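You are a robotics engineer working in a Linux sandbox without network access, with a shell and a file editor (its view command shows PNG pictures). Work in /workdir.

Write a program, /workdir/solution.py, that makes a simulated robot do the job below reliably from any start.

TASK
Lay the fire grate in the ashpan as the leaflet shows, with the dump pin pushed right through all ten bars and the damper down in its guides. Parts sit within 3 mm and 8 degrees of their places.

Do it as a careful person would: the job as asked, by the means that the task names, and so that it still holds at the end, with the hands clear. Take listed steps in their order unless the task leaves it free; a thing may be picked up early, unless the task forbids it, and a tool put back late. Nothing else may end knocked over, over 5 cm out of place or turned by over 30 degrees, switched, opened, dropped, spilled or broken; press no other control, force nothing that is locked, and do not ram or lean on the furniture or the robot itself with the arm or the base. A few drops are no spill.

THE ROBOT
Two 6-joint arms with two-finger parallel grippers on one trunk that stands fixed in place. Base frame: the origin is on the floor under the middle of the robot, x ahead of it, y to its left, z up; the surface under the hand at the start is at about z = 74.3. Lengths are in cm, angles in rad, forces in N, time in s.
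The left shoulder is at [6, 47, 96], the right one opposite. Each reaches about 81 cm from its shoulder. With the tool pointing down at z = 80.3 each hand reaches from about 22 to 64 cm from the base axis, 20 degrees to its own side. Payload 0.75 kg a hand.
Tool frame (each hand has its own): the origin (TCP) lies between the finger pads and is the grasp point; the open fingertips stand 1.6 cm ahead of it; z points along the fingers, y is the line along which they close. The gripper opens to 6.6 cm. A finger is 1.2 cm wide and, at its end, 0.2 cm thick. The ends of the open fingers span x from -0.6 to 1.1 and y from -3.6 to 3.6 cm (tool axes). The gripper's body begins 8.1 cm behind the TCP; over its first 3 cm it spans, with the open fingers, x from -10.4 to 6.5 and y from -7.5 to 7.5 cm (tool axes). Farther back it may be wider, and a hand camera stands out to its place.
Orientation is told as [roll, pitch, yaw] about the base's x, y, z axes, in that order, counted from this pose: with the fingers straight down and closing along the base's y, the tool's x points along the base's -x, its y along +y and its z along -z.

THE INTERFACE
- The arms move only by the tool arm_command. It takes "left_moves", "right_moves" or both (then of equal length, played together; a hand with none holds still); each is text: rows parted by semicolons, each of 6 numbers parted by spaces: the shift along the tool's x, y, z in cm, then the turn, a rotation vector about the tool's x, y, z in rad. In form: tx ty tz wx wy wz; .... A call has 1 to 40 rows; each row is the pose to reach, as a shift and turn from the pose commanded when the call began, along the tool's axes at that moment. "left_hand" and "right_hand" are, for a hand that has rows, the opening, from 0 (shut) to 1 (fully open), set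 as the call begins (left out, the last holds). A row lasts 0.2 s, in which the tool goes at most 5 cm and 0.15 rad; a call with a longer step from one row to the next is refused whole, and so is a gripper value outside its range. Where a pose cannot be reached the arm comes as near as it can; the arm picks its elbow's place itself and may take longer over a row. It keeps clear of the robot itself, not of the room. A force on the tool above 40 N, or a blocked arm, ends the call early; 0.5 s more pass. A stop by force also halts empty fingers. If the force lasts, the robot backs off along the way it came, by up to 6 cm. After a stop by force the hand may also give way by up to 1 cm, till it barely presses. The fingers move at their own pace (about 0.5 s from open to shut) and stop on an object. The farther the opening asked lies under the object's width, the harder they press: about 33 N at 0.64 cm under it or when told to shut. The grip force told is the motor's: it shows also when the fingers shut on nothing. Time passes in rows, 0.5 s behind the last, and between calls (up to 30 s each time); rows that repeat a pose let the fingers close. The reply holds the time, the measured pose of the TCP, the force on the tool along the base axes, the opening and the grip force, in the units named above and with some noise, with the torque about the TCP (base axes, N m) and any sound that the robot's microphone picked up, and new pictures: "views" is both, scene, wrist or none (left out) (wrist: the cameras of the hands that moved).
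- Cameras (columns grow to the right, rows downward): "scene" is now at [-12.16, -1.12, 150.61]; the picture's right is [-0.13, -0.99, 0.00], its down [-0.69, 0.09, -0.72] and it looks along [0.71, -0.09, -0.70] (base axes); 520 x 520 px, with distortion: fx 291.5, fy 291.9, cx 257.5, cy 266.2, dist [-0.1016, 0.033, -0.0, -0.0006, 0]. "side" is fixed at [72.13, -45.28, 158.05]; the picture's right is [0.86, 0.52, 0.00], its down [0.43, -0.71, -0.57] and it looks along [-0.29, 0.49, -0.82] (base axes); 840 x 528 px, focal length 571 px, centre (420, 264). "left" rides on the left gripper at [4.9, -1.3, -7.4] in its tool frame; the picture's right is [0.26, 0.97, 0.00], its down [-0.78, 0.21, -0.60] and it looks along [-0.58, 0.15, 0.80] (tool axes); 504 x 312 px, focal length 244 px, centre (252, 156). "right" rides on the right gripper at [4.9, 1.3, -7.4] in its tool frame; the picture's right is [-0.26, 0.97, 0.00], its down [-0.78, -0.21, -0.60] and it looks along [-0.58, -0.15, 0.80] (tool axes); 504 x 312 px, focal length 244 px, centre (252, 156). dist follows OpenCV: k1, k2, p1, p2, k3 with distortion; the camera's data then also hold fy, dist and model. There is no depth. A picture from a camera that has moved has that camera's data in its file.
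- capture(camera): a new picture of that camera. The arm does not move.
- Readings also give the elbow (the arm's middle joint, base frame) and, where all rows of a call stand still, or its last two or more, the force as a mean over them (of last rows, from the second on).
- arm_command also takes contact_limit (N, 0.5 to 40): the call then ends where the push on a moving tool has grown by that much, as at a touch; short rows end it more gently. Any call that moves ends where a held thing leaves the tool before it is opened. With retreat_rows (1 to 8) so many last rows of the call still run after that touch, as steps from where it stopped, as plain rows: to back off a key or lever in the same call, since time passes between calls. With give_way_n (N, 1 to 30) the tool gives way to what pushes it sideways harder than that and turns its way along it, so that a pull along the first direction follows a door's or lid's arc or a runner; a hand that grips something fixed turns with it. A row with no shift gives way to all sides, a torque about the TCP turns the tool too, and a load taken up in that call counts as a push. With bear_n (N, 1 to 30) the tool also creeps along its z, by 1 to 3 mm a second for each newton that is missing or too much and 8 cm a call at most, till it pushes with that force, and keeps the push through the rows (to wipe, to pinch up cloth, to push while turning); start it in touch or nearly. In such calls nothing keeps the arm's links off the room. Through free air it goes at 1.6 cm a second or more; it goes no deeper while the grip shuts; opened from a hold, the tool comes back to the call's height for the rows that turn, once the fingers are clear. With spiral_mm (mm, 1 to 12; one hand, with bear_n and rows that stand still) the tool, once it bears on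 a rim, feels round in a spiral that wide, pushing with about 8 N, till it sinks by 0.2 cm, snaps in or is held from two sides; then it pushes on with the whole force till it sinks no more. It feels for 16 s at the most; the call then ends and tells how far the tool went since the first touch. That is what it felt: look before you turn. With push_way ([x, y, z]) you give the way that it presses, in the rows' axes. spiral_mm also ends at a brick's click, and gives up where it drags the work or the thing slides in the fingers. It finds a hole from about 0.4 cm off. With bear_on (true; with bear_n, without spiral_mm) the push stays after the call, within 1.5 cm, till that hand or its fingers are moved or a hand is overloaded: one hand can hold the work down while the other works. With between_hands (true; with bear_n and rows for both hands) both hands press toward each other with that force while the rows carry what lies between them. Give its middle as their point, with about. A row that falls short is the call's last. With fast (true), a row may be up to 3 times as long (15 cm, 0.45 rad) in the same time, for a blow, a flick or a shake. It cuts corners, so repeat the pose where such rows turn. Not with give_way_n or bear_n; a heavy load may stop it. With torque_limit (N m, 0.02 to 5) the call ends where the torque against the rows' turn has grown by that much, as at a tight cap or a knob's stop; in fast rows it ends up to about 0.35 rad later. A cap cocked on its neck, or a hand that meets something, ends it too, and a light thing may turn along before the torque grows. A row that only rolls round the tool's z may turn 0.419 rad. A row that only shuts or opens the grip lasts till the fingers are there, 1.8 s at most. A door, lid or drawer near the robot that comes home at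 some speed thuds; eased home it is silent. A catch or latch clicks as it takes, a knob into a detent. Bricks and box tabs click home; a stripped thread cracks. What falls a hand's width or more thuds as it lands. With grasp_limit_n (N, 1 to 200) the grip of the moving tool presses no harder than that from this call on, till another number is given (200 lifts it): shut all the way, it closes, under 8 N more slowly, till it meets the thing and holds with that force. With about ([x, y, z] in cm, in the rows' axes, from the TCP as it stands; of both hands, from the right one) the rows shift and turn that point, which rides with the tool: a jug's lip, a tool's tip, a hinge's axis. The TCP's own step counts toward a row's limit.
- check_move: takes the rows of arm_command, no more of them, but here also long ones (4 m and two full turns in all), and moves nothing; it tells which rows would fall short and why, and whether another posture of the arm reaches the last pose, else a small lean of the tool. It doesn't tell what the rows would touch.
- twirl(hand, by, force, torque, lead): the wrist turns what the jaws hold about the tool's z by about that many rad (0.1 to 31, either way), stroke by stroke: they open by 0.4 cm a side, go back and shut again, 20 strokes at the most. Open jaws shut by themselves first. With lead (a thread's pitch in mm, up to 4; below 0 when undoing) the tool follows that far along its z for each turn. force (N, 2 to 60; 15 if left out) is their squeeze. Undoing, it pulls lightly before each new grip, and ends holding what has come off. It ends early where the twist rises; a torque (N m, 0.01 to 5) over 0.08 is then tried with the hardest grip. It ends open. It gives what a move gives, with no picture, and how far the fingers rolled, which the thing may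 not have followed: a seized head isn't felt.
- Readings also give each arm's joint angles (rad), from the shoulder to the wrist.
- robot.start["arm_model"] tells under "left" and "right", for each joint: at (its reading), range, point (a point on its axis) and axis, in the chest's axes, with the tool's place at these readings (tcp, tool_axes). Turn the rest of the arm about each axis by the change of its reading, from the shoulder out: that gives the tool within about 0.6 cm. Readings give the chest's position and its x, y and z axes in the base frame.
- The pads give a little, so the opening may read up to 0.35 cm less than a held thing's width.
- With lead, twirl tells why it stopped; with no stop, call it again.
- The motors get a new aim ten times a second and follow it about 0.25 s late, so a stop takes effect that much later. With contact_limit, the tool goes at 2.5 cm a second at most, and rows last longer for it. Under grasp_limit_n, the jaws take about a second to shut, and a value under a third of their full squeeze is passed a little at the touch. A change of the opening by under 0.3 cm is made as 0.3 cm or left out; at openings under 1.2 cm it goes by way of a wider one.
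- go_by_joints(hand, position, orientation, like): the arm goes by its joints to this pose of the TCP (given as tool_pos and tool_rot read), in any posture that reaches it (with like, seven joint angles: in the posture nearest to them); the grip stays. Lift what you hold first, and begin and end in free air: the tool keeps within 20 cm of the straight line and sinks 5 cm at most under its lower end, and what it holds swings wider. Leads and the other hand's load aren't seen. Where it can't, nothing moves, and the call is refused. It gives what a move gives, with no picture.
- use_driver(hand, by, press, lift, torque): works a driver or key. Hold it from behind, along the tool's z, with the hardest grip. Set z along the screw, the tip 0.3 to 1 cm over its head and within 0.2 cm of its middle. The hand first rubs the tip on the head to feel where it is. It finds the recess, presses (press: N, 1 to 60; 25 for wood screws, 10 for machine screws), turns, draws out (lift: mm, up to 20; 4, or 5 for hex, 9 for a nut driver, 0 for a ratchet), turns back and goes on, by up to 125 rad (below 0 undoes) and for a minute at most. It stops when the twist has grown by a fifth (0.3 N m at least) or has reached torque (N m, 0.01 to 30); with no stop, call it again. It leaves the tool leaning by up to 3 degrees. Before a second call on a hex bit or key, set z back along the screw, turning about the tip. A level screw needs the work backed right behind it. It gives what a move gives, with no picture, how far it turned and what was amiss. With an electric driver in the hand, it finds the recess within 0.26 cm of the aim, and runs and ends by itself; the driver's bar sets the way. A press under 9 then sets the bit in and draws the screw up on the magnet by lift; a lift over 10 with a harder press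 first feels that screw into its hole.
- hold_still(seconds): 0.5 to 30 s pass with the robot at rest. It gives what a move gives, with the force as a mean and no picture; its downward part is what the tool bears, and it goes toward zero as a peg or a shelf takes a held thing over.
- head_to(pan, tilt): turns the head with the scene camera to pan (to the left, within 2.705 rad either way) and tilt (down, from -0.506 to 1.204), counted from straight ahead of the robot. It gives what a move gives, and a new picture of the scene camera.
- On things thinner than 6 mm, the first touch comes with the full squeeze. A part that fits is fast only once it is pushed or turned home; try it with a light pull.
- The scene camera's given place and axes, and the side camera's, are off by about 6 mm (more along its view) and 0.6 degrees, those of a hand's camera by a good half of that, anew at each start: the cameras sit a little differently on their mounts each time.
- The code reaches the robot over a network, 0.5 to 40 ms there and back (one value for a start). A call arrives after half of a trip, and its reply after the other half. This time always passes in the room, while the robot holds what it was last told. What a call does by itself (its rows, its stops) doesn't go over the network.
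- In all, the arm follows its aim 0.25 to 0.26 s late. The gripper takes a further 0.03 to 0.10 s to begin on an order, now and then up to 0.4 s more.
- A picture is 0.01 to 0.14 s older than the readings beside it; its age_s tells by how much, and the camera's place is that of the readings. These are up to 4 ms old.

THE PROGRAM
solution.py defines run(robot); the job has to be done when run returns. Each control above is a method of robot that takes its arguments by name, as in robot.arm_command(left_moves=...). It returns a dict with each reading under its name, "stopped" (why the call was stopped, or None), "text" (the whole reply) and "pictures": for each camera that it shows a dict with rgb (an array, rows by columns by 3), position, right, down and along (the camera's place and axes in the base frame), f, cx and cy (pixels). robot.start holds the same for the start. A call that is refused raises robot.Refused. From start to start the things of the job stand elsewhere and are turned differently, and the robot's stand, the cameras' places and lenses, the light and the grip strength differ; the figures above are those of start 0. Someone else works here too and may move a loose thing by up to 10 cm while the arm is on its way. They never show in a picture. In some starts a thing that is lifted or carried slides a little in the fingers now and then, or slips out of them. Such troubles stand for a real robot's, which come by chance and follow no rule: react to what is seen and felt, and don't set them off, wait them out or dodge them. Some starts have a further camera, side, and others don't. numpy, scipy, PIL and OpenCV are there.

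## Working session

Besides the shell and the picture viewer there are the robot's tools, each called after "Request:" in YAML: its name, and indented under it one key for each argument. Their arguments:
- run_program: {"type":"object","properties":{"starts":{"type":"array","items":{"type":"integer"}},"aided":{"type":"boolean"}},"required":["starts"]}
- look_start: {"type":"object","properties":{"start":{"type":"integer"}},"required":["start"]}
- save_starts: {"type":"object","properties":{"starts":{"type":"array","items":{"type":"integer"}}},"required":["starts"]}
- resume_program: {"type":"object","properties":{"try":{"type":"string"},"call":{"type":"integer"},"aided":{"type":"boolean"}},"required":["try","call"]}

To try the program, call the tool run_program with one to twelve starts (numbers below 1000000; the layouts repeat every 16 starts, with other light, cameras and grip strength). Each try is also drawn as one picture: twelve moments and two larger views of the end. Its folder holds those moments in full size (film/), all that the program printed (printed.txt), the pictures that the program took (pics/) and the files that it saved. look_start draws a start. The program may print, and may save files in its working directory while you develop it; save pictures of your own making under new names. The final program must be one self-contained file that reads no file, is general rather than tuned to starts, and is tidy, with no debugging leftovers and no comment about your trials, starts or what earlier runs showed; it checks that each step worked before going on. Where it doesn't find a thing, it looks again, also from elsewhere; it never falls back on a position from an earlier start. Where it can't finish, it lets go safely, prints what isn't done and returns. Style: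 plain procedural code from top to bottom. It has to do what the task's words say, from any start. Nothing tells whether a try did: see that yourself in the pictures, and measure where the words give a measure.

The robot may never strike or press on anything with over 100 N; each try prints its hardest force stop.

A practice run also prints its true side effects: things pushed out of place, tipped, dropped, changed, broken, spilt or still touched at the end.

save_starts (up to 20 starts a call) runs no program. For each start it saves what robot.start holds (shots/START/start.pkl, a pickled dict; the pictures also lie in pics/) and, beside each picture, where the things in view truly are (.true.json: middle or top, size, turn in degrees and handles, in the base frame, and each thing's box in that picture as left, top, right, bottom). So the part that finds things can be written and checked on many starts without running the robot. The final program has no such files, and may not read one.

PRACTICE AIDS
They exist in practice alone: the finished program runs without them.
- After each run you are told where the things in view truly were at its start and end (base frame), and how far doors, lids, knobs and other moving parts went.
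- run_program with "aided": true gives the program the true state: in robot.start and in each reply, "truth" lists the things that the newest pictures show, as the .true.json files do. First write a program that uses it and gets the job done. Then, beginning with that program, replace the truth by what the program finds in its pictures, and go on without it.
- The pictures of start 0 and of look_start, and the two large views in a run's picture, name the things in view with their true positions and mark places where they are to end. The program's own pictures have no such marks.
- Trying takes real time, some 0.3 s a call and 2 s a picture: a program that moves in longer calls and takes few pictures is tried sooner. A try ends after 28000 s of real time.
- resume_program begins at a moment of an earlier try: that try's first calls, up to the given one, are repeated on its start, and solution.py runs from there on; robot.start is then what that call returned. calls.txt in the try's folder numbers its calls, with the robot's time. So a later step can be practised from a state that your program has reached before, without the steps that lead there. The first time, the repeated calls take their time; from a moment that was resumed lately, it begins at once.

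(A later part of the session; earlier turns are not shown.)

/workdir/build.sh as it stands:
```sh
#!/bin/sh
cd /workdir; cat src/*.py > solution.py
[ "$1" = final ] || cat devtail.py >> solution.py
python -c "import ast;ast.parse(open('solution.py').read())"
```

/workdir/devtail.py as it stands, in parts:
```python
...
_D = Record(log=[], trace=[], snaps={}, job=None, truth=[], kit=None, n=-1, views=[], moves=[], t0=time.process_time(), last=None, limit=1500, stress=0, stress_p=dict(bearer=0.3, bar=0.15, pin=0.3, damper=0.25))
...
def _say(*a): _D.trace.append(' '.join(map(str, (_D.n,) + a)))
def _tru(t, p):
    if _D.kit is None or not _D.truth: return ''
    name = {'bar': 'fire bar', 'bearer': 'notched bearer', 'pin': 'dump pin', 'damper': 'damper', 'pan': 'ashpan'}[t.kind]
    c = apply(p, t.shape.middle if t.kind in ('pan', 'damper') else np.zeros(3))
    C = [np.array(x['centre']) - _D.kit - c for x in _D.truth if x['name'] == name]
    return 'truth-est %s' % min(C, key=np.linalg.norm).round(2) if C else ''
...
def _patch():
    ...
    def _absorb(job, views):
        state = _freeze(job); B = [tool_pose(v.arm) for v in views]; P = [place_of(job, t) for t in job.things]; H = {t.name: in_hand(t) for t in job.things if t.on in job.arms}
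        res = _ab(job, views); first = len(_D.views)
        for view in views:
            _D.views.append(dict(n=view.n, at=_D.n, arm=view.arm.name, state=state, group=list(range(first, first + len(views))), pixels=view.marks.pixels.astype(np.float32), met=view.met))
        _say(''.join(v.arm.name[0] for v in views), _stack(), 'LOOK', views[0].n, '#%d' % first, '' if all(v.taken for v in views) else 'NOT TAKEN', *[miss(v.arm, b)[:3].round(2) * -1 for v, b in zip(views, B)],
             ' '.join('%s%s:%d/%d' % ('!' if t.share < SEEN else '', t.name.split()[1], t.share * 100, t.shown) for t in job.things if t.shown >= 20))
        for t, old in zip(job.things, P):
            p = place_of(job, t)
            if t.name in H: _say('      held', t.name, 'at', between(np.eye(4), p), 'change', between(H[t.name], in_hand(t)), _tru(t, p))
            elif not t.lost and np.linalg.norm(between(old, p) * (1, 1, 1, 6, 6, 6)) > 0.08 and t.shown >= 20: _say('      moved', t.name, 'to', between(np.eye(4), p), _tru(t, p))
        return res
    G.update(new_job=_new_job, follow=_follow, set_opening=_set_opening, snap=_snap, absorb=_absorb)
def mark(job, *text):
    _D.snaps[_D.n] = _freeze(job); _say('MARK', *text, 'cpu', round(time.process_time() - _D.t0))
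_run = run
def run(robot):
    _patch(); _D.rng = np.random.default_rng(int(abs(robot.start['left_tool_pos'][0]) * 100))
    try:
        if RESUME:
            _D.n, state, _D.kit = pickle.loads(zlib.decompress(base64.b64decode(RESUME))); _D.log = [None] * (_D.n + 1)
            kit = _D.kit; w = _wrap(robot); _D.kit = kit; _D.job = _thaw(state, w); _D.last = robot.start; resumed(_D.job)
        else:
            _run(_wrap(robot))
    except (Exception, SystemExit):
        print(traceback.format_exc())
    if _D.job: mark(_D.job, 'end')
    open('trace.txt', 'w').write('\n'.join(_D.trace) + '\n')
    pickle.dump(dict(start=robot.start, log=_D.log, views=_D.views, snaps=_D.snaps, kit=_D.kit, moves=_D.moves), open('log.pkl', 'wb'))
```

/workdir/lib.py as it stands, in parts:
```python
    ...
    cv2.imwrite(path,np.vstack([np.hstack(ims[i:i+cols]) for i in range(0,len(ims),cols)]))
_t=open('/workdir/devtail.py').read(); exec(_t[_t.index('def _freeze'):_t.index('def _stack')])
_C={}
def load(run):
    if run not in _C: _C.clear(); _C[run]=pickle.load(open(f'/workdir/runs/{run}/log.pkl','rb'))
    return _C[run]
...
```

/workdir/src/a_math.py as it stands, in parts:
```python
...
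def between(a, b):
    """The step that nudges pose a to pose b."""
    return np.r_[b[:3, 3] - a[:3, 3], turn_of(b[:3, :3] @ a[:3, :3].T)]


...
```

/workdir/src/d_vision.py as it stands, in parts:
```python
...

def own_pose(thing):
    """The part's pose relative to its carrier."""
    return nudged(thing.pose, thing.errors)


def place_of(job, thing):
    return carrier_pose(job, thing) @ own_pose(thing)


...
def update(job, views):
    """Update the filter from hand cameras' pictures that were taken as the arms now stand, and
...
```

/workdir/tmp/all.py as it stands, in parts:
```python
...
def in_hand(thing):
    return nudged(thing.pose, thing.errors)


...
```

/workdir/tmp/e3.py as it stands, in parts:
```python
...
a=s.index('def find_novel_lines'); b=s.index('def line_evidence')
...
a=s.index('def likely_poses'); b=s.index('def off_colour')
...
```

```bash
cd /workdir && python - <<'EOF'
s = open('devtail.py').read()
s = s.replace("in_hand(", "own_pose(")
s = s.replace("""            _D.views.append(dict(n=view.n, at=_D.n, arm=view.arm.name, state=state, group=list(range(first, first + len(views))), pixels=view.marks.pixels.astype(np.float32), met=view.met))""",
"""            _D.views.append(dict(n=view.n, at=_D.n, arm=view.arm.name, state=state, group=list(range(first, first + len(views))), pixels=None, met=None, after=job.errors.copy(), joints=view.arm.joints))""")
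s = s.replace("""    G.update(new_job=_new_job, follow=_follow, set_opening=_set_opening, snap=_snap, absorb=_absorb)
""", """    G.update(new_job=_new_job, follow=_follow, set_opening=_set_opening, snap=_snap, absorb=_absorb)
    def marked(name, show=False):
        f = G[name]
        def _g(job, *a, **k):
            what = [getattr(x, 'name', x) for x in a if isinstance(x, (Record, str)) and (isinstance(x, str) or hasattr(x, 'name'))]
            if name == 'lay':
                p = a[2]; what += ['seat', a[1][:3, 3].round(1), p.pick.arm.name, '->', p.put.arm.name, 'cost', round(p.cost, 1)]
            mark(job, name, *what); n0 = _D.n
            r = f(job, *a, **k)
            _say('RESULT', name, *what[:1], r if isinstance(r, (bool, np.bool_)) or r is None else '')
            if show == 'always' or show and not r:
                extra = []
                if name == 'search' and r: extra = [between(np.eye(4), place_of(job, a[0])).round(2), _tru(a[0], place_of(job, a[0]))]
                print(n0, _D.n, name, *what[:1], bool(r), *extra)
            return r
        G[name] = _g
    for name, show in dict(take_stock=False, lay=True, lift=True, set_down='always', rescue='always', survey=True, search='always', hand_over='always', wind_up=False).items(): marked(name, show)
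    _bp = best_pose
    def _best_pose(job, views, thing, centre, guesses):
        fit = _bp(job, views, thing, centre, guesses)
        _say('FIT', thing.name, [v.n for v in views], np.round(centre, 1), *((round(fit.score), fit.shown, round(fit.gap, 2), between(np.eye(4), fit.place), _tru(thing, fit.place)) if fit else (None,)))
        return fit
    G['best_pose'] = _best_pose
""")
s = s.replace("""    if _D.job: mark(_D.job, 'end')
""", """    if _D.job: mark(_D.job, 'end')
    print('calls', _D.n, 'cpu', round(time.process_time() - _D.t0), 't', _D.last and _D.last.get('t'))
""")
open('devtail.py', 'w').write(s)
EOF
./build.sh && cat lib.py resume.py sv.py v1.py && ls runs | tail -12
```

```text
# dev: load the sources as one namespace
import glob,pickle,sys,time
_src=''.join(open(f).read() for f in sorted(glob.glob('/workdir/src/*.py')))
open('/workdir/tmp/all.py','w').write(_src)
exec(compile(_src,'/workdir/tmp/all.py','exec'))
np.set_printoptions(precision=3,suppress=True,linewidth=200)
BOARD={0:(46,0),1:(46,0),2:(46,-5),3:(51,-5),4:(56,5),5:(46,0),6:(46,-5),7:(46,5),8:(46,-5),9:(46,0),10:(46,-5),11:(51,-5),12:(46,5),13:(46,0),14:(46,0),15:(46,5)}
def overlay(view,scale=2):
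    im=cv2.resize(view.rgb[...,::-1],None,fx=scale,fy=scale,interpolation=cv2.INTER_CUBIC)
    if hasattr(view,'marks'):
        for p,m in zip(view.marks.pixels,view.met):
            cv2.circle(im,tuple(int(round(v)) for v in ((p+0.5)*scale-0.5)*4),5,(0,255,0) if m else (0,0,255),-1,cv2.LINE_AA,2)
    return np.ascontiguousarray(im[::-1,::-1])
def sheet(ims,path,cols=2):
    ims=list(ims)
    while len(ims)%cols: ims.append(ims[0]*0)
    cv2.imwrite(path,np.vstack([np.hstack(ims[i:i+cols]) for i in range(0,len(ims),cols)]))
_t=open('/workdir/devtail.py').read(); exec(_t[_t.index('def _freeze'):_t.index('def _stack')])
_C={}
def load(run):
    if run not in _C: _C.clear(); _C[run]=pickle.load(open(f'/workdir/runs/{run}/log.pkl','rb'))
    return _C[run]
def picture(run,n):
    p=list(load(run)['log'][n]['r']['pictures'].values())[0]; return dict(p,rgb=cv2.imdecode(p['rgb'],1))
def restore(run,i):
    V=load(run)['views'][i]; job=_thaw(V['state']); arm=[a for a in job.arms if a.name==V['arm']][0]
    view=view_of(picture(run,V['n'])); view.arm,view.joints,view.opening,view.taken=arm,arm.joints,arm.opening,False
    return job,view
def at_mark(run,n): return _thaw(load(run)['snaps'][n])
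def scores(job): return ' '.join('%s%s:%d/%d'%('!' if t.share<SEEN else '',t.name.split()[1],t.share*100,t.shown) for t in job.things if t.shown>=20)
def restore_all(run,ids):
    job=_thaw(load(run)['views'][ids[0]]['state']); views=[]
    for i in ids:
        V=load(run)['views'][i]; arm=[a for a in job.arms if a.name==V['arm']][0]
        view=view_of(picture(run,V['n'])); view.arm,view.joints,view.opening,view.taken=arm,arm.joints,arm.opening,False; views.append(view)
    return job,views
def truth_off(run,n,t,p):
    D=load(run)
    if D['kit'] is None: return None
    T=D['log'][n]['r'].get('truth',[])+D['log'][n-1]['r'].get('truth',[])
    name={'bar':'fire bar','bearer':'notched bearer','pin':'dump pin','damper':'damper','pan':'ashpan'}[t.kind]
    c=apply(p,t.shape.middle if t.kind in('pan','damper') else np.zeros(3))
    C=[np.array(x['centre'])-D['kit']-c for x in T if x['name']==name]
    return min(C,key=np.linalg.norm).round(2) if C and D['kit'] is not None else None
_say = lambda *a: None
# dev: resume.py RUN CALL file-with-def-resumed : builds solution.py that goes on from that mark
import sys,pickle,zlib,base64,os
os.system('./build.sh')
D=pickle.load(open(f'runs/{sys.argv[1]}/log.pkl','rb')); n=int(sys.argv[2])
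blob=base64.b64encode(zlib.compress(pickle.dumps((n,D['snaps'][n],D['kit'])))).decode()
s=open('solution.py').read().replace('RESUME = None','RESUME = "%s"'%blob)+'\n'+open(sys.argv[3]).read()
open('solution.py','w').write(s)
# dev: sv.py RUN scale cols ids... : overlays of looks (#ids of the trace; cN = raw picture of call N)
import sys,pickle,cv2,numpy as np
D=pickle.load(open(f'runs/{sys.argv[1]}/log.pkl','rb')); scale=float(sys.argv[2]); cols=int(sys.argv[3]); ims=[]
for i in sys.argv[4:]:
    V=dict(n=int(i[1:]),pixels=None) if i[0]=='c' else D['views'][int(i)]
    p=list(D['log'][V['n']]['r']['pictures'].values())[0]
    im=cv2.resize(cv2.imdecode(p['rgb'],1)[...,::-1],None,fx=scale,fy=scale,interpolation=cv2.INTER_CUBIC)
    if V['pixels'] is not None:
        for q,m in zip(V['pixels'],V['met']): cv2.circle(im,tuple(int(round(v)) for v in ((q+0.5)*scale-0.5)*4),4,(0,255,0) if m else (0,0,255),-1,cv2.LINE_AA,2)
    im=np.ascontiguousarray(im[::-1,::-1]); cv2.putText(im,i,(5,16),0,0.5,(0,255,255),1); ims.append(im)
while len(ims)%cols: ims.append(ims[0]*0)
cv2.imwrite('tmp/m.png',np.vstack([np.hstack(ims[i:i+cols]) for i in range(0,len(ims),cols)]))
from lib import *
run,n=sys.argv[1],int(sys.argv[2]); job=at_mark(run,n); thing=job.things[int(sys.argv[3])]; seat=SEATS[thing.kind][0]
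print(between(np.eye(4),place_of(job,thing)), thing.lost, thing.on and thing.on.name)
picks=pick_choices(job,thing,GRIPS[thing.kind]); print(len(picks),'picks')
ok=[p for p in picks if pick_crowding(job,thing,p)<np.inf]; print(len(ok),'uncrowded')
for p in sorted(ok,key=lambda p:p.cost+p.crowding)[:40]: print(p.arm.name,round(p.cost,1),round(p.crowding,1),'w',p.grip.width,'head',p.grip.tool[:3,2],'close',p.grip.tool[:3,1],'tip',apply(p.grip.tool,TIP), len(put_choices(job,thing.kind,seat,p.arm,p.grip)))
puts=[cheapest(put_choices(job,thing.kind,seat,arm,grip),lambda put:put_crowding(job,thing,seat,put)) for arm,grip in product(job.arms,GRIPS[thing.kind])]
puts=[p for p in puts if p]; print(len(puts),'puts')
for p in sorted(puts,key=lambda p:p.cost)[:70]: print(p.arm.name,round(p.cost,1),'w',p.grip.width,'head',p.grip.tool[:3,2],'close',p.grip.tool[:3,1],'tip',apply(p.grip.tool,TIP),p.release[2,3])
023_start42
023_start43
023_start44
023_start47
024_start43
025_start4
026_start0
026_start1
026_start13
026_start6
027_start13
028_start13
```

Request:
run_program:
  starts: [49,61,50,51,52,54]

```text
start 49: the program ran to its end; ended at 751 s after 478 calls; force stops 0; side effects: none; picture: runs/029_start49/film.png
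truly, at the start (base frame, cm): notched bearer middle [58.5, 13.5, 77.4], turned -90.0 degrees; notched bearer middle [58.5, -13.5, 77.4], turned -90.0 degrees; fire bar middle [46.0, 12.8, 76.7], turned -90.0 degrees; fire bar middle [46.0, 15.7, 76.7], turned -90.0 degrees; fire bar middle [46.0, 18.6, 76.7], turned -90.0 degrees; fire bar middle [46.0, 21.5, 76.7], turned -90.0 degrees; fire bar middle [46.0, 24.4, 76.7], turned -90.0 degrees; fire bar middle [46.0, -12.8, 76.7], turned -90.0 degrees; fire bar middle [46.0, -15.7, 76.7], turned -90.0 degrees; fire bar middle [46.0, -18.6, 76.7], turned -90.0 degrees; fire bar middle [46.0, -21.5, 76.7], turned -90.0 degrees; fire bar middle [46.0, -24.4, 76.7], turned -90.0 degrees; damper middle [30.8, -11.3, 76.0], turned 93.0 degrees; dump pin middle [33.4, 13.5, 77.2], turned 0.0 degrees; ashpan middle [45.6, 0.0, 79.0], turned -90.0 degrees; grate kit board middle [46.0, 0.0, 75.9], turned -90.0 degrees
truly, at the end (base frame, cm): notched bearer middle [49.9, -0.1, 79.6], turned -91.0 degrees; notched bearer middle [42.0, 0.0, 79.6], turned -90.0 degrees; fire bar middle [46.0, 0.8, 81.3], turned -90.0 degrees; fire bar middle [45.9, 2.4, 81.3], turned -91.0 degrees; fire bar middle [45.9, 4.1, 81.3], turned -91.0 degrees; fire bar middle [45.9, 5.7, 81.3], turned -90.0 degrees; fire bar middle [45.9, 7.4, 81.3], turned -91.0 degrees; fire bar middle [46.0, -0.9, 81.3], turned -91.0 degrees; fire bar middle [45.9, -2.5, 81.3], turned -91.0 degrees; fire bar middle [45.9, -4.2, 81.3], turned -91.0 degrees; fire bar middle [45.9, -5.8, 81.3], turned -91.0 degrees; fire bar middle [45.9, -7.5, 81.3], turned -91.0 degrees; damper middle [37.9, 0.0, 78.2], turned -90.0 degrees; dump pin middle [45.9, 0.0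, 81.2], turned 0.0 degrees; engine lamp middle [32.3, 45.0, 77.3], turned -90.0 degrees; grease cup middle [32.5, 38.5, 75.8], turned -90.0 degrees
26 44 search damper 14 True [-16.16 -11.35   0.93  -0.59  -0.02  -3.04] 
419 438 hand_over damper 14 True
The grate is laid, the pin pushed through and the damper down.
calls 477 cpu 163 t 750.6

start 61: the program ran to its end; ended at 640 s after 439 calls; force stops 0; side effects: none; picture: runs/029_start61/film.png
truly, at the start (base frame, cm): notched bearer middle [58.5, 13.5, 77.4], turned -90.0 degrees; notched bearer middle [58.5, -13.5, 77.4], turned -90.0 degrees; fire bar middle [46.0, 12.8, 76.7], turned -90.0 degrees; fire bar middle [46.0, 15.7, 76.7], turned -90.0 degrees; fire bar middle [46.0, 18.6, 76.7], turned -90.0 degrees; fire bar middle [46.0, 21.5, 76.7], turned -90.0 degrees; fire bar middle [46.0, 24.4, 76.7], turned -90.0 degrees; fire bar middle [46.0, -12.8, 76.7], turned -90.0 degrees; fire bar middle [46.0, -15.7, 76.7], turned -90.0 degrees; fire bar middle [46.0, -18.6, 76.7], turned -90.0 degrees; fire bar middle [46.0, -21.5, 76.7], turned -90.0 degrees; fire bar middle [46.0, -24.4, 76.7], turned -90.0 degrees; damper middle [33.4, -15.0, 77.7], turned -90.0 degrees; dump pin middle [33.4, 13.5, 77.2], turned 0.0 degrees; ashpan middle [45.6, 0.0, 79.0], turned -90.0 degrees; grate kit board middle [46.0, 0.0, 75.9], turned -90.0 degrees
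truly, at the end (base frame, cm): notched bearer middle [50.1, 0.0, 79.6], turned -91.0 degrees; notched bearer middle [42.1, 0.0, 79.6], turned -90.0 degrees; fire bar middle [46.0, 0.9, 81.3], turned -90.0 degrees; fire bar middle [46.0, 2.5, 81.3], turned -90.0 degrees; fire bar middle [46.1, 4.1, 81.3], turned -90.0 degrees; fire bar middle [46.2, 5.9, 81.3], turned -90.0 degrees; fire bar middle [46.1, 7.5, 81.3], turned -90.0 degrees; fire bar middle [46.1, -0.8, 81.3], turned -90.0 degrees; fire bar middle [46.0, -2.4, 81.3], turned -90.0 degrees; fire bar middle [46.0, -4.1, 81.3], turned -90.0 degrees; fire bar middle [46.0, -5.8, 81.3], turned -90.0 degrees; fire bar middle [46.0, -7.4, 81.3], turned -90.0 degrees; damper middle [38.1, 0.1, 78.2], turned -90.0 degrees; dump pin middle [46.1, 0.1, 81.2], turned 0.0 degrees; engine lamp middle [32.3, 45.0, 77.3], turned -90.0 degrees; grease cup middle [32.5, 38.5, 75.8], turned -90.0 degrees
The grate is laid, the pin pushed through and the damper down.
calls 438 cpu 128 t 639.8

start 50: the program ran to its end; ended at 836 s after 515 calls; force stops 0; side effects: none; picture: runs/029_start50/film.png
truly, at the start (base frame, cm): notched bearer middle [58.5, 8.5, 77.4], turned -90.0 degrees; notched bearer middle [58.5, -18.5, 77.4], turned -90.0 degrees; fire bar middle [46.0, 7.8, 76.7], turned -90.0 degrees; fire bar middle [46.0, 10.7, 76.7], turned -90.0 degrees; fire bar middle [46.0, 13.6, 76.7], turned -90.0 degrees; fire bar middle [46.0, 16.5, 76.7], turned -90.0 degrees; fire bar middle [46.0, 19.4, 76.7], turned -90.0 degrees; fire bar middle [46.0, -17.8, 76.7], turned -90.0 degrees; fire bar middle [46.0, -20.7, 76.7], turned -90.0 degrees; fire bar middle [46.0, -23.6, 76.7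], turned -90.0 degrees; fire bar middle [46.0, -26.5, 76.7], turned -90.0 degrees; fire bar middle [46.0, -29.4, 76.7], turned -90.0 degrees; damper middle [27.9, -19.4, 75.7], turned -40.0 degrees; dump pin middle [33.4, 8.5, 77.2], turned 0.0 degrees; ashpan middle [45.6, -5.0, 79.0], turned -90.0 degrees; grate kit board middle [46.0, -5.0, 75.9], turned -90.0 degrees
truly, at the end (base frame, cm): notched bearer middle [42.0, -5.1, 79.6], turned -90.0 degrees; notched bearer middle [50.1, -5.0, 79.6], turned -90.0 degrees; fire bar middle [46.1, -4.2, 81.3], turned -89.0 degrees; fire bar middle [46.0, -2.6, 81.3], turned -90.0 degrees; fire bar middle [46.1, -0.9, 81.3], turned -89.0 degrees; fire bar middle [46.0, 0.8, 81.3], turned -90.0 degrees; fire bar middle [46.0, 2.4, 81.3], turned -90.0 degrees; fire bar middle [46.0, -5.9, 81.3], turned -90.0 degrees; fire bar middle [46.1, -7.6, 81.3], turned -90.0 degrees; fire bar middle [46.1, -9.2, 81.3], turned -90.0 degrees; fire bar middle [46.0, -10.9, 81.3], turned -90.0 degrees; fire bar middle [46.0, -12.5, 81.3], turned 90.0 degrees; damper middle [38.0, -5.1, 78.2], turned -90.0 degrees; dump pin middle [46.1, -4.9, 81.2], turned -180.0 degrees; engine lamp middle [32.3, 40.0, 77.3], turned -90.0 degrees; grease cup middle [32.5, 33.5, 75.8], turned -90.0 degrees
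26 44 search damper 14 True [-18.99 -14.44   0.8    0.44  -2.17   1.34] 
449 470 hand_over damper 14 True
The grate is laid, the pin pushed through and the damper down.
calls 514 cpu 157 t 835.9

start 51: the program ran to its end; ended at 918 s after 517 calls; force stops 0; side effects: none; picture: runs/029_start51/film.png
truly, at the start (base frame, cm): notched bearer middle [63.5, 8.5, 77.4], turned -90.0 degrees; notched bearer middle [63.5, -18.5, 77.4], turned -90.0 degrees; fire bar middle [51.0, 7.8, 76.7], turned -90.0 degrees; fire bar middle [51.0, 10.7, 76.7], turned -90.0 degrees; fire bar middle [51.0, 13.6, 76.7], turned -90.0 degrees; fire bar middle [51.0, 16.5, 76.7], turned -90.0 degrees; fire bar middle [48.3, 23.4, 74.6], turned 90.0 degrees; fire bar middle [51.0, -17.8, 76.7], turned -90.0 degrees; fire bar middle [51.0, -20.7, 76.7], turned -90.0 degrees; fire bar middle [51.0, -23.6, 76.7], turned -90.0 degrees; fire bar middle [51.0, -26.5, 76.7], turned -90.0 degrees; fire bar middle [51.0, -29.4, 76.7], turned -90.0 degrees; damper middle [38.0, -15.4, 77.4], turned 59.0 degrees; dump pin middle [38.4, 8.5, 77.2], turned 0.0 degrees; grease cup middle [37.5, 26.5, 75.8], turned -90.0 degrees; safety valve middle [45.5, 26.5, 76.9], turned -90.0 degrees
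truly, at the end (base frame, cm): notched bearer middle [47.0, -5.0, 79.6], turned -90.0 degrees; notched bearer middle [55.0, -4.9, 79.6], turned -90.0 degrees; fire bar middle [50.9, -4.2, 81.3], turned -89.0 degrees; fire bar middle [51.0, -2.5, 81.3], turned -89.0 degrees; fire bar middle [51.0, -0.8, 81.3], turned -89.0 degrees; fire bar middle [51.0, 0.9, 81.3], turned -89.0 degrees; fire bar middle [50.9, 2.5, 81.3], turned 91.0 degrees; fire bar middle [51.0, -5.8, 81.3], turned -89.0 degrees; fire bar middle [51.1, -7.5, 81.3], turned -90.0 degrees; fire bar middle [51.1, -9.1, 81.3], turned -89.0 degrees; fire bar middle [51.0, -10.8, 81.3], turned -90.0 degrees; fire bar middle [51.0, -12.4, 81.3], turned -89.0 degrees; damper middle [43.0, -5.0, 78.2], turned -90.0 degrees; dump pin middle [51.0, -4.9, 81.2], turned 1.0 degrees; engine lamp middle [37.3, 40.0, 77.3], turned -90.0 degrees; grease cup middle [37.5, 33.5, 75.8], turned -90.0 degrees
26 45 search bar 12 True [-2.67 28.37 -0.77  0.    2.52  1.87] 
45 63 search damper 14 True [-13.9   -9.91   2.19   0.29  -0.07   2.59] 
325 336 rescue bar True
336 344 search bar 12 True [-13.75  29.29  -0.92   0.13  -2.25  -2.06] 
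353 374 hand_over bar 12 True
The grate is laid, the pin pushed through and the damper down.
calls 516 cpu 224 t 918.2

start 52: the program ran to its end; ended at 870 s after 504 calls; force stops 18, the hardest at 40 N; side effects: none; picture: runs/029_start52/film.png
truly, at the start (base frame, cm): notched bearer middle [68.5, 18.5, 77.4], turned -90.0 degrees; notched bearer middle [68.5, -8.5, 77.4], turned -90.0 degrees; fire bar middle [56.0, 17.8, 76.7], turned -90.0 degrees; fire bar middle [56.0, 20.7, 76.7], turned -90.0 degrees; fire bar middle [56.0, 23.6, 76.7], turned -90.0 degrees; fire bar middle [56.0, 26.5, 76.7], turned -90.0 degrees; fire bar middle [56.0, 29.4, 76.7], turned -90.0 degrees; fire bar middle [56.0, -7.8, 76.7], turned -90.0 degrees; fire bar middle [56.0, -10.7, 76.7], turned -90.0 degrees; fire bar middle [56.0, -13.6, 76.7], turned -90.0 degrees; fire bar middle [56.0, -16.5, 76.7], turned -90.0 degrees; fire bar middle [56.0, -19.4, 76.7], turned -90.0 degrees; damper middle [37.5, -2.6, 75.1], turned -110.0 degrees; dump pin middle [43.4, 18.5, 77.2], turned 0.0 degrees; safety valve middle [50.5, 36.5, 76.9], turned -90.0 degrees; grease cup middle [42.5, 36.5, 75.8], turned -90.0 degrees
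truly, at the end (base frame, cm): notched bearer middle [60.1, 5.0, 79.6], turned -90.0 degrees; notched bearer middle [52.1, 5.0, 79.6], turned -90.0 degrees; fire bar middle [56.2, 5.8, 81.3], turned -90.0 degrees; fire bar middle [56.2, 7.5, 81.3], turned -90.0 degrees; fire bar middle [56.1, 9.2, 81.3], turned -90.0 degrees; fire bar middle [56.0, 10.9, 81.3], turned -90.0 degrees; fire bar middle [56.0, 12.5, 81.3], turned -90.0 degrees; fire bar middle [56.2, 4.2, 81.3], turned -90.0 degrees; fire bar middle [56.2, 2.5, 81.3], turned -90.0 degrees; fire bar middle [56.1, 0.9, 81.3], turned -90.0 degrees; fire bar middle [56.1, -0.8, 81.3], turned -90.0 degrees; fire bar middle [56.1, -2.5, 81.3], turned -90.0 degrees; damper middle [48.1, 5.0, 78.2], turned -90.0 degrees; dump pin middle [56.1, 5.2, 81.2], turned 0.0 degrees; grease cup middle [42.5, 43.5, 75.8], turned -90.0 degrees; grease cup middle [42.5, 36.5, 75.8], turned -90.0 degrees
26 43 search damper 14 True [-18.28  -7.91   0.57  -0.06  -1.28  -0.41] 
75 96 lay bearer 1 False
449 464 hand_over damper 14 True
The grate is laid, the pin pushed through and the damper down.
calls 503 cpu 292 t 870.3

start 54: the program ran to its end; ended at 804 s after 513 calls; force stops 0; side effects: none; picture: runs/029_start54/film.png
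truly, at the start (base frame, cm): notched bearer middle [58.5, 8.5, 77.4], turned -90.0 degrees; notched bearer middle [58.5, -18.5, 77.4], turned -90.0 degrees; fire bar middle [46.0, 7.8, 76.7], turned -90.0 degrees; fire bar middle [46.0, 10.7, 76.7], turned -90.0 degrees; fire bar middle [46.0, 13.6, 76.7], turned -90.0 degrees; fire bar middle [46.0, 16.5, 76.7], turned -90.0 degrees; fire bar middle [46.0, 19.4, 76.7], turned -90.0 degrees; fire bar middle [46.0, -17.8, 76.7], turned -90.0 degrees; fire bar middle [46.0, -20.7, 76.7], turned -90.0 degrees; fire bar middle [46.0, -23.6, 76.7], turned -90.0 degrees; fire bar middle [46.0, -26.5, 76.7], turned -90.0 degrees; fire bar middle [46.0, -29.4, 76.7], turned -90.0 degrees; damper middle [30.6, -15.3, 76.2], turned 120.0 degrees; dump pin middle [33.4, 8.5, 77.2], turned 0.0 degrees; grease cup middle [32.5, 26.5, 75.8], turned -90.0 degrees; safety valve middle [40.5, 26.5, 76.9], turned -90.0 degrees
truly, at the end (base frame, cm): notched bearer middle [42.0, -5.1, 79.6], turned -90.0 degrees; notched bearer middle [50.0, -5.0, 79.6], turned -90.0 degrees; fire bar middle [46.0, -4.2, 81.3], turned -89.0 degrees; fire bar middle [46.1, -2.5, 81.3], turned -90.0 degrees; fire bar middle [46.0, -0.9, 81.3], turned -90.0 degrees; fire bar middle [45.9, 0.8, 81.3], turned -89.0 degrees; fire bar middle [45.9, 2.4, 81.3], turned -90.0 degrees; fire bar middle [46.1, -5.8, 81.3], turned -90.0 degrees; fire bar middle [46.1, -7.5, 81.3], turned -90.0 degrees; fire bar middle [46.0, -9.2, 81.3], turned -90.0 degrees; fire bar middle [46.1, -10.9, 81.3], turned -90.0 degrees; fire bar middle [46.0, -12.5, 81.3], turned -90.0 degrees; damper middle [38.0, -5.1, 78.2], turned -90.0 degrees; dump pin middle [46.0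, -4.9, 81.2], turned 0.0 degrees; engine lamp middle [32.3, 40.0, 77.3], turned -90.0 degrees; grease cup middle [32.5, 33.5, 75.8], turned -90.0 degrees
26 42 search damper 14 True [-16.17 -10.59   1.32  -0.78  -0.47  -2.55] 
447 471 hand_over damper 14 True
The grate is laid, the pin pushed through and the damper down.
calls 512 cpu 166 t 804.2
```

```bash
cd /workdir && ls runs | tail -7 && grep -n "RESULT lay\|EVENT" runs/029_start52/trace.txt | head -60
```

```text
028_start13
029_start49
029_start50
029_start51
029_start52
029_start54
029_start61
104:75 RESULT lay bearer 2 True
122:88 EVENT arm_command stopped in row 4 (right hand): the force on the tool passed its limit at 40 N (the readings are from after the stop); the commanded pose is now the measured one None
123:89 EVENT arm_command stopped in row 5 (right hand): the force on the tool passed its limit at 40 N (the readings are from after the stop); the commanded pose is now the measured one None
124:90 EVENT arm_command stopped in row 5 (right hand): the force on the tool passed its limit at 40 N (the readings are from after the stop); the commanded pose is now the measured one None
125:91 EVENT arm_command stopped in row 3 (right hand): the force on the tool passed its limit at 40 N (the readings are from after the stop); the commanded pose is now the measured one None
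126:92 EVENT arm_command stopped in row 6 (right hand): the force on the tool passed its limit at 40 N (the readings are from after the stop); the commanded pose is now the measured one None
127:93 EVENT arm_command stopped in row 5 (right hand): the force on the tool passed its limit at 40 N (the readings are from after the stop); the commanded pose is now the measured one None
128:94 EVENT arm_command stopped in row 5 (right hand): the force on the tool passed its limit at 40 N (the readings are from after the stop); the commanded pose is now the measured one None
129:95 EVENT arm_command stopped in row 6 (right hand): the force on the tool passed its limit at 40 N (the readings are from after the stop); the commanded pose is now the measured one None
130:96 EVENT arm_command stopped in row 4 (right hand): the force on the tool passed its limit at 40 N (the readings are from after the stop); the commanded pose is now the measured one None
132:96 RESULT lay bearer 1 False
137:100 EVENT arm_command stopped in row 4 (right hand): the force on the tool passed its limit at 40 N (the readings are from after the stop); the commanded pose is now the measured one None
138:101 EVENT arm_command stopped in row 4 (right hand): the force on the tool passed its limit at 40 N (the readings are from after the stop); the commanded pose is now the measured one None
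139:102 EVENT arm_command stopped in row 5 (right hand): the force on the tool passed its limit at 40 N (the readings are from after the stop); the commanded pose is now the measured one None
140:103 EVENT arm_command stopped in row 4 (right hand): the force on the tool passed its limit at 40 N (the readings are from after the stop); the commanded pose is now the measured one None
141:104 EVENT arm_command stopped in row 4 (right hand): the force on the tool passed its limit at 40 N (the readings are from after the stop); the commanded pose is now the measured one None
142:105 EVENT arm_command stopped in row 4 (right hand): the force on the tool passed its limit at 40 N (the readings are from after the stop); the commanded pose is now the measured one None
143:106 EVENT arm_command stopped in row 5 (right hand): the force on the tool passed its limit at 40 N (the readings are from after the stop); the commanded pose is now the measured one None
144:107 EVENT arm_command stopped in row 13 (right hand): the force on the tool passed its limit at 40 N (the readings are from after the stop); the commanded pose is now the measured one None
159:122 RESULT lay bearer 1 True
194:153 RESULT lay bar 3 True
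222:175 RESULT lay bar 4 True
255:202 RESULT lay bar 5 True
285:226 RESULT lay bar 6 True
314:249 RESULT lay bar 7 True
343:274 RESULT lay bar 8 True
374:299 RESULT lay bar 9 True
403:323 RESULT lay bar 10 True
432:347 RESULT lay bar 11 True
463:372 RESULT lay bar 12 True
522:427 EVENT arm_command stopped in row 5 (right hand): the force on the tool passed its limit at 40 N (the readings are from after the stop); the commanded pose is now the measured one None
528:435 RESULT lay pin 13 True
590:489 RESULT lay damper 14 True
```

View /workdir/runs/029_start52/film.png

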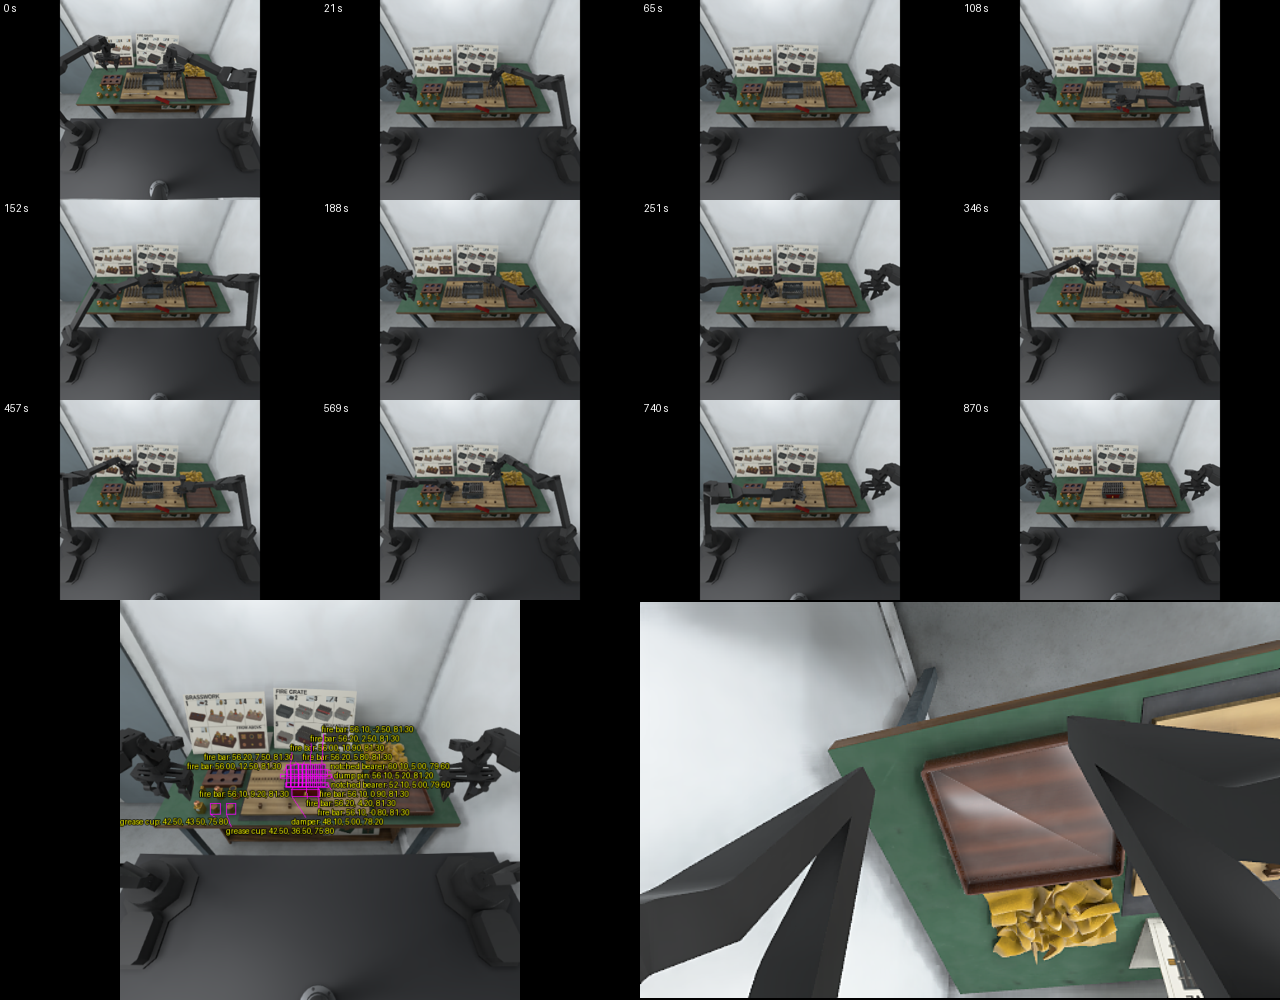

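```bash
cd /workdir && sed -n 105,160p runs/029_start52/trace.txt | cut -c1-230 | grep -v EVENT; sed -n 515,530p runs/029_start52/trace.txt | cut -c1-230; cat > tmp/q1.py <<'EOF'
import sys; sys.path.insert(0,'/workdir')
from lib import *
D=load('029_start52')
for n in list(range(85,110))+[426,427,428]:
    e=D['log'][n]; r=e['r']
    print(n,e['name'],r.get('t'),r.get('right_tool_pos'),r.get('right_wrist_force'),np.round(r.get('right_joint angles',[0]),2), bool(r.get('stopped')))
EOF
python tmp/q1.py
```

```text
75 MARK take_stock cpu 42
75 RESULT take_stock None
75 MARK lay bearer 1 seat [-4.   0.   4.1] right -> right cost 8.2 cpu 43
77 l lay/park/go_to 22 tip [-29.11  35.48  25.02] miss [ 0.05 -0.01 -0.13] [ -4   5   0   4  -2 -10] o 4.75 t 179.1 
78 r grasp/travel/go_to 17 tip [ 10.41 -17.01   4.94] miss [-0.05  0.16  0.11] [  1  -1  -4  13   1 -14] o 4.71 t 183.5 
79 r lay/grasp/spot LOOK 79 #48  [ 0.05 -0.01  0.01] 1:78/280 6:80/30
80 r lay/grasp/glide 3 tip [ 11.32 -16.89   3.66] miss [0.17 0.05 0.27] [-1 -3  1 -8 -7  6] o 4.71 t 185.3 
81 r lay/grasp/settle 1 tip [ 11.5  -16.96   3.85] miss [-0.03  0.12  0.09] [ 2 -2  4 -4 -4 11] o 4.71 t 186.5 
82 r lay/grasp/spot LOOK 82 #49  [ 0.01 -0.   -0.02] 1:76/237 6:90/20
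83 r lay/grasp/glide 3 tip [ 12.42 -16.9    2.76] miss [0.06 0.06 0.19] [ 1  1 -6 -3  5 10] o 4.71 t 188.3 
84 r lay/grasp/settle 1 tip [ 12.57 -16.93   2.93] miss [-0.08  0.09  0.  ] [  0  -3   5   7  -5 -20] o 4.71 t 189.5 
85 r assemble/lay/grasp open 0 -> 4.09 force 28.2
85 MARK lift bearer 1 cpu 44
86 r lay/lift/glide 7 tip [ 12.42 -17.06   6.47] miss [0.3  0.12 0.68] [  0  -2 -11  -6  -1  17] o 4.05 t 193.4 
87 r lift/holding/spot LOOK 87 #50  [-0.03 -0.01 -0.  ] 1:66/316
87       held bearer 1 at [ 12.093 -13.774   4.884  -0.015   0.049  -0.004] change [ 0.214 -0.007  0.194  0.008  0.038  0.003] 
87 RESULT lift bearer 1 True
96 r carry/travel/go_to 20 tip [ 12.09 -17.98   8.37] miss [-15.88  14.68   2.26] [ 376 -100  156 -202  139  409] o 4.05 t 207.2 ('STOP', [])
96 RESULT lay bearer 1 False
96 MARK take_stock cpu 45
97 r take_stock/free_arm/glide 10 tip [ 12.04 -18.13  12.1 ] miss [0.05 0.14 1.27] [  1 -20   1   4   1  -2] o 4.05 t 210.2 
99 RESULT take_stock None
99 MARK lay bearer 1 seat [-4.   0.   4.1] right -> right cost 0.7 cpu 45
108 r carry/travel/go_to 20 tip [-3.69 -3.19  9.42] miss [-0.11 -0.11  1.2 ] [  2 -27  16  -2   6  -6] o 4.05 t 227.8 
109 l post_watcher/travel/go_to 14 tip [-13.78  10.66  14.6 ] miss [ 0.23 -0.11  0.31] [  2  -1  -8 -16   0  13] o 6.56 t 231.7 
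111 lr line_up/holding/spot LOOK 110 #51  [-0.01 -0.01  0.03] [0.02 0.   0.  ] 0:85/454 1:82/429 2:80/133 3:91/35 4:98/63 5:100/61 6:97/47 7:96/31 8:90/32 13:95/24 14:85/62
111       held bearer 1 at [-3.763  0.105  7.699 -0.002 -0.122  0.003] change [-0.132  0.001  0.132 -0.003 -0.129 -0.004] 
112 r line_up/steer/glide 2 tip [-3.79 -3.69  8.53] miss [-0.01  0.38  0.37] [  3   2 -14   3   1   8] o 4.05 t 233.9 
113 r line_up/steer/settle 1 tip [-3.84 -3.42  8.82] miss [0.05 0.08 0.09] [ 0 -3  4 -3 -7  1] o 4.05 t 235.1 
115 lr line_up/holding/spot LOOK 114 #53  [-0.01 -0.01  0.  ] [-0.   -0.02  0.  ] 0:87/472 1:82/453 2:85/180 3:93/59 4:98/59 5:96/66 6:96/56 7:97/45 8:93/30 13:100/24 14:81/64
115       held bearer 1 at [-4.047 -0.12   7.304 -0.002 -0.001 -0.005] change [-0.02  -0.001  0.015  0.001 -0.012  0.   ] 
116 r lower_in/steer/glide 7 tip [-3.81 -3.37  5.74] miss [0.01 0.06 0.  ] [-1  1 -2  4 -1 -7] o 4.05 t 238.1 
118 lr lower_in/holding/spot LOOK 117 #55  [-0.01  0.    0.  ] [ 0.   -0.   -0.04] 0:88/599 1:85/220 2:85/220 3:92/41 4:100/39 5:100/48 6:100/36 7:100/24 8:90/30 13:95/22 14:76/65
118       held bearer 1 at [-4.007 -0.053  4.185 -0.001 -0.002 -0.004] change [-0.009 -0.002  0.     0.    -0.    -0.   ] 
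119 r lay/lower_in/let_go open 4.8 -> 4.75 force 0.1
120 r lower_in/let_go/glide 5 tip [-5.61 -3.17  8.66] miss [-0.11 -0.23 -0.79] [ 1 10  4 -4  2  5] o 4.75 t 242.4 
122 lr lay/lower_in/spot LOOK 121 #57  [-0.01 -0.    0.  ] [ 0.01 -0.02 -0.01] 0:87/624 1:87/335 2:89/291 3:94/57 4:97/82 5:98/65 6:97/49 7:100/40 8:96/30 13:95/20 14:84/64
122 RESULT lay bearer 1 True
122 MARK take_stock cpu 48
420       held pin 13 at [ 0.006 -4.307  5.873  0.007  0.001 -0.001] change [-0.033 -0.01  -0.1    0.    -0.01   0.001] 
421 r push_pin/steer/glide 5 tip [  0.18 -11.88   5.33] miss [-0.04  0.06 -0.04] [ 3  1 -2 -7  0  9] o 1.5 t 717.9 
423 lr lay/push_pin/watched LOOK 422 #198  [-0.    0.01  0.  ] [ 0.    0.02 -0.  ] 0:80/296 !1:45/71 2:75/20 3:100/49 4:97/44 5:93/44 6:100/49 7:97/44 8:87/57 9:97/47 10:95/43 11:97/38 12:84/26 13:80/41
423       held pin 13 at [ 0.011 -2.161  5.907  0.009  0.001  0.003] change [-0.025 -0.005 -0.057 -0.    -0.006  0.001] 
424 r push_pin/steer/glide 3 tip [  0.13 -10.33   5.36] miss [ 0.01 -0.07 -0.08] [-2 -2  8  8 -8 -9] o 1.47 t 720.7 
426 lr lay/push_pin/watched LOOK 425 #200  [-0.    0.01 -0.  ] [-0.  0.  0.] 0:82/329 !1:45/81 2:88/26 3:100/48 4:100/41 5:90/40 6:97/49 7:95/46 8:92/55 9:98/59 10:98/55 11:97/39 12:90/32 13:85/40
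426       held pin 13 at [-0.02  -0.627  5.866  0.     0.002  0.   ] change [-0.012 -0.003 -0.033 -0.    -0.003  0.001] 
427 EVENT arm_command stopped in row 5 (right hand): the force on the tool passed its limit at 40 N (the readings are from after the stop); the commanded pose is now the measured one None
428 r push_pin/steer/glide 3 tip [ 0.33 -9.82  5.29] miss [-0.18  0.62 -0.02] [ 8  5 -6  8 -8 -5] o 1.47 t 724.7 
430 r lay/push_pin/let_go open 2.22 -> 2.18 force 0.1
431 r push_pin/let_go/glide 5 tip [ -0.45 -11.2    7.67] miss [0.11 0.   0.23] [-1 -3  0  1 -2 -1] o 2.18 t 729.4 
432 r look_at/travel/go_to 20 tip [ -4.12 -10.29  11.39] miss [-0.02 -0.11 -0.02] [-1 -1  1 -1  3  2] o 6.6 t 734.5 
435 lr lay/push_pin/spot LOOK 434 #202  [-0.   -0.02 -0.  ] [-0.03 -0.03 -0.01] 0:82/322 1:64/97 2:71/28 3:94/56 4:96/53 5:93/59 6:93/97 7:90/102 8:86/67 9:91/71 10:98/73 11:92/65 12:80/30 13:79/44
435 RESULT lay pin 13 True
435 MARK take_stock cpu 271
436 r free_arm/park/go_to 20 tip [-29.4  -45.2   25.71] miss [ 0.13 -0.21 -0.72] [-7 28  4 -4 -1 -4] o 6.6 t 740.2 
85 arm_command 191.0 [67.62, -11.98, 79.98] [-2.2, -0.9, 4.0] [ 0.63  1.16  0.    0.7  -0.68  0.7   1.07] False
86 arm_command 193.4 [67.34, -12.07, 83.32] [9.6, 7.2, -10.5] [ 0.63  1.09  0.    0.72 -0.64  0.75  0.99] False
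87 capture None None None [0] False
88 arm_command 195.7 [66.93, -13.0, 83.26] [12.6, 8.8, -1.0] [ 0.63  1.09  0.    0.71 -0.63  0.81  0.99] True
89 arm_command 197.1 [66.85, -12.93, 83.39] [-13.0, -9.3, 0.6] [ 0.63  1.09  0.    0.71 -0.62  0.81  0.98] True
90 arm_command 198.7 [67.11, -12.78, 83.92] [2.9, 2.3, -0.1] [ 0.63  1.08  0.    0.71 -0.64  0.8   0.99] True
91 arm_command 199.8 [66.95, -12.75, 83.46] [-14.5, -10.2, -0.2] [ 0.63  1.08  0.    0.73 -0.63  0.79  0.99] True
92 arm_command 201.4 [66.79, -12.97, 83.46] [-24.7, -20.3, -0.7] [ 0.63  1.08  0.    0.73 -0.63  0.81  0.99] True
93 arm_command 202.9 [67.09, -12.77, 84.76] [-26.1, -20.1, -1.7] [ 0.63  1.06  0.    0.72 -0.64  0.81  0.99] True
94 arm_command 204.4 [67.04, -12.91, 84.64] [-24.8, -19.0, -1.3] [ 0.63  1.06  0.    0.72 -0.64  0.81  1.  ] True
95 arm_command 206.0 [67.2, -12.79, 85.38] [-13.5, -9.3, -0.9] [ 0.63  1.06  0.    0.71 -0.63  0.82  0.98] True
96 arm_command 207.2 [67.05, -12.91, 85.21] [-25.6, -20.0, -1.5] [ 0.63  1.06  0.    0.71 -0.63  0.83  0.99] True
97 arm_command 210.2 [67.03, -13.01, 88.96] [-1.9, -2.1, -11.8] [ 0.63  1.03  0.    0.64 -0.58  0.92  0.9 ] False
98 go_by_joints 211.0 [67.0, -12.99, 88.9] [5.4, 4.1, 0.1] [ 0.63  1.03  0.    0.64 -0.58  0.92  0.9 ] False
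99 go_by_joints 211.7 [67.01, -13.01, 88.9] [8.4, 5.9, -0.9] [ 0.63  1.03  0.    0.64 -0.58  0.92  0.9 ] False
100 arm_command 213.1 [66.6, -13.46, 88.98] [-27.6, -18.9, -2.6] [ 0.63  1.02  0.    0.64 -0.57  0.96  0.89] True
101 arm_command 214.2 [66.61, -13.58, 88.82] [-14.6, -11.1, -3.3] [ 0.63  1.02  0.    0.65 -0.58  0.96  0.9 ] True
102 arm_command 215.7 [66.53, -13.87, 89.31] [5.2, 3.4, 0.2] [ 0.63  1.02  0.    0.64 -0.58  0.98  0.91] True
103 arm_command 217.0 [66.62, -13.49, 89.93] [-27.5, -19.8, -2.9] [ 0.63  1.01  0.    0.64 -0.57  0.97  0.89] True
104 arm_command 218.3 [66.51, -13.7, 89.52] [-24.9, -17.1, -3.7] [ 0.63  1.    0.    0.66 -0.58  0.96  0.9 ] True
105 arm_command 219.6 [66.59, -13.73, 90.49] [13.5, 11.6, 0.9] [ 0.63  1.    0.    0.65 -0.58  0.97  0.9 ] True
106 arm_command 221.1 [66.19, -14.22, 90.64] [-5.3, -3.5, -1.6] [ 0.63  0.99  0.    0.65 -0.57  1.01  0.9 ] True
107 arm_command 224.1 [64.62, -14.14, 89.39] [-21.7, -15.4, -2.2] [ 0.64  0.89  0.    0.87 -0.58  0.88  0.89] True
108 arm_command 227.8 [51.09, 1.84, 85.95] [0.6, 2.8, 2.9] [ 1.01  0.99  0.    0.85 -0.83  0.96  1.4 ] False
109 arm_command 231.7 [51.05, 1.82, 85.77] [-0.8, -1.1, 2.0] [ 1.01  0.99  0.    0.85 -0.83  0.96  1.4 ] False
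426 capture None None None [0] False
427 arm_command 723.6 [56.04, -5.36, 82.62] [3.8, 2.8, 1.0] [ 0.62  0.91  0.    1.01  0.37  0.75 -1.2 ] True
428 arm_command 724.7 [56.06, -5.33, 82.59] [-24.4, -22.4, 11.3] [ 0.62  0.91  0.    1.01  0.36  0.75 -1.19] False
```

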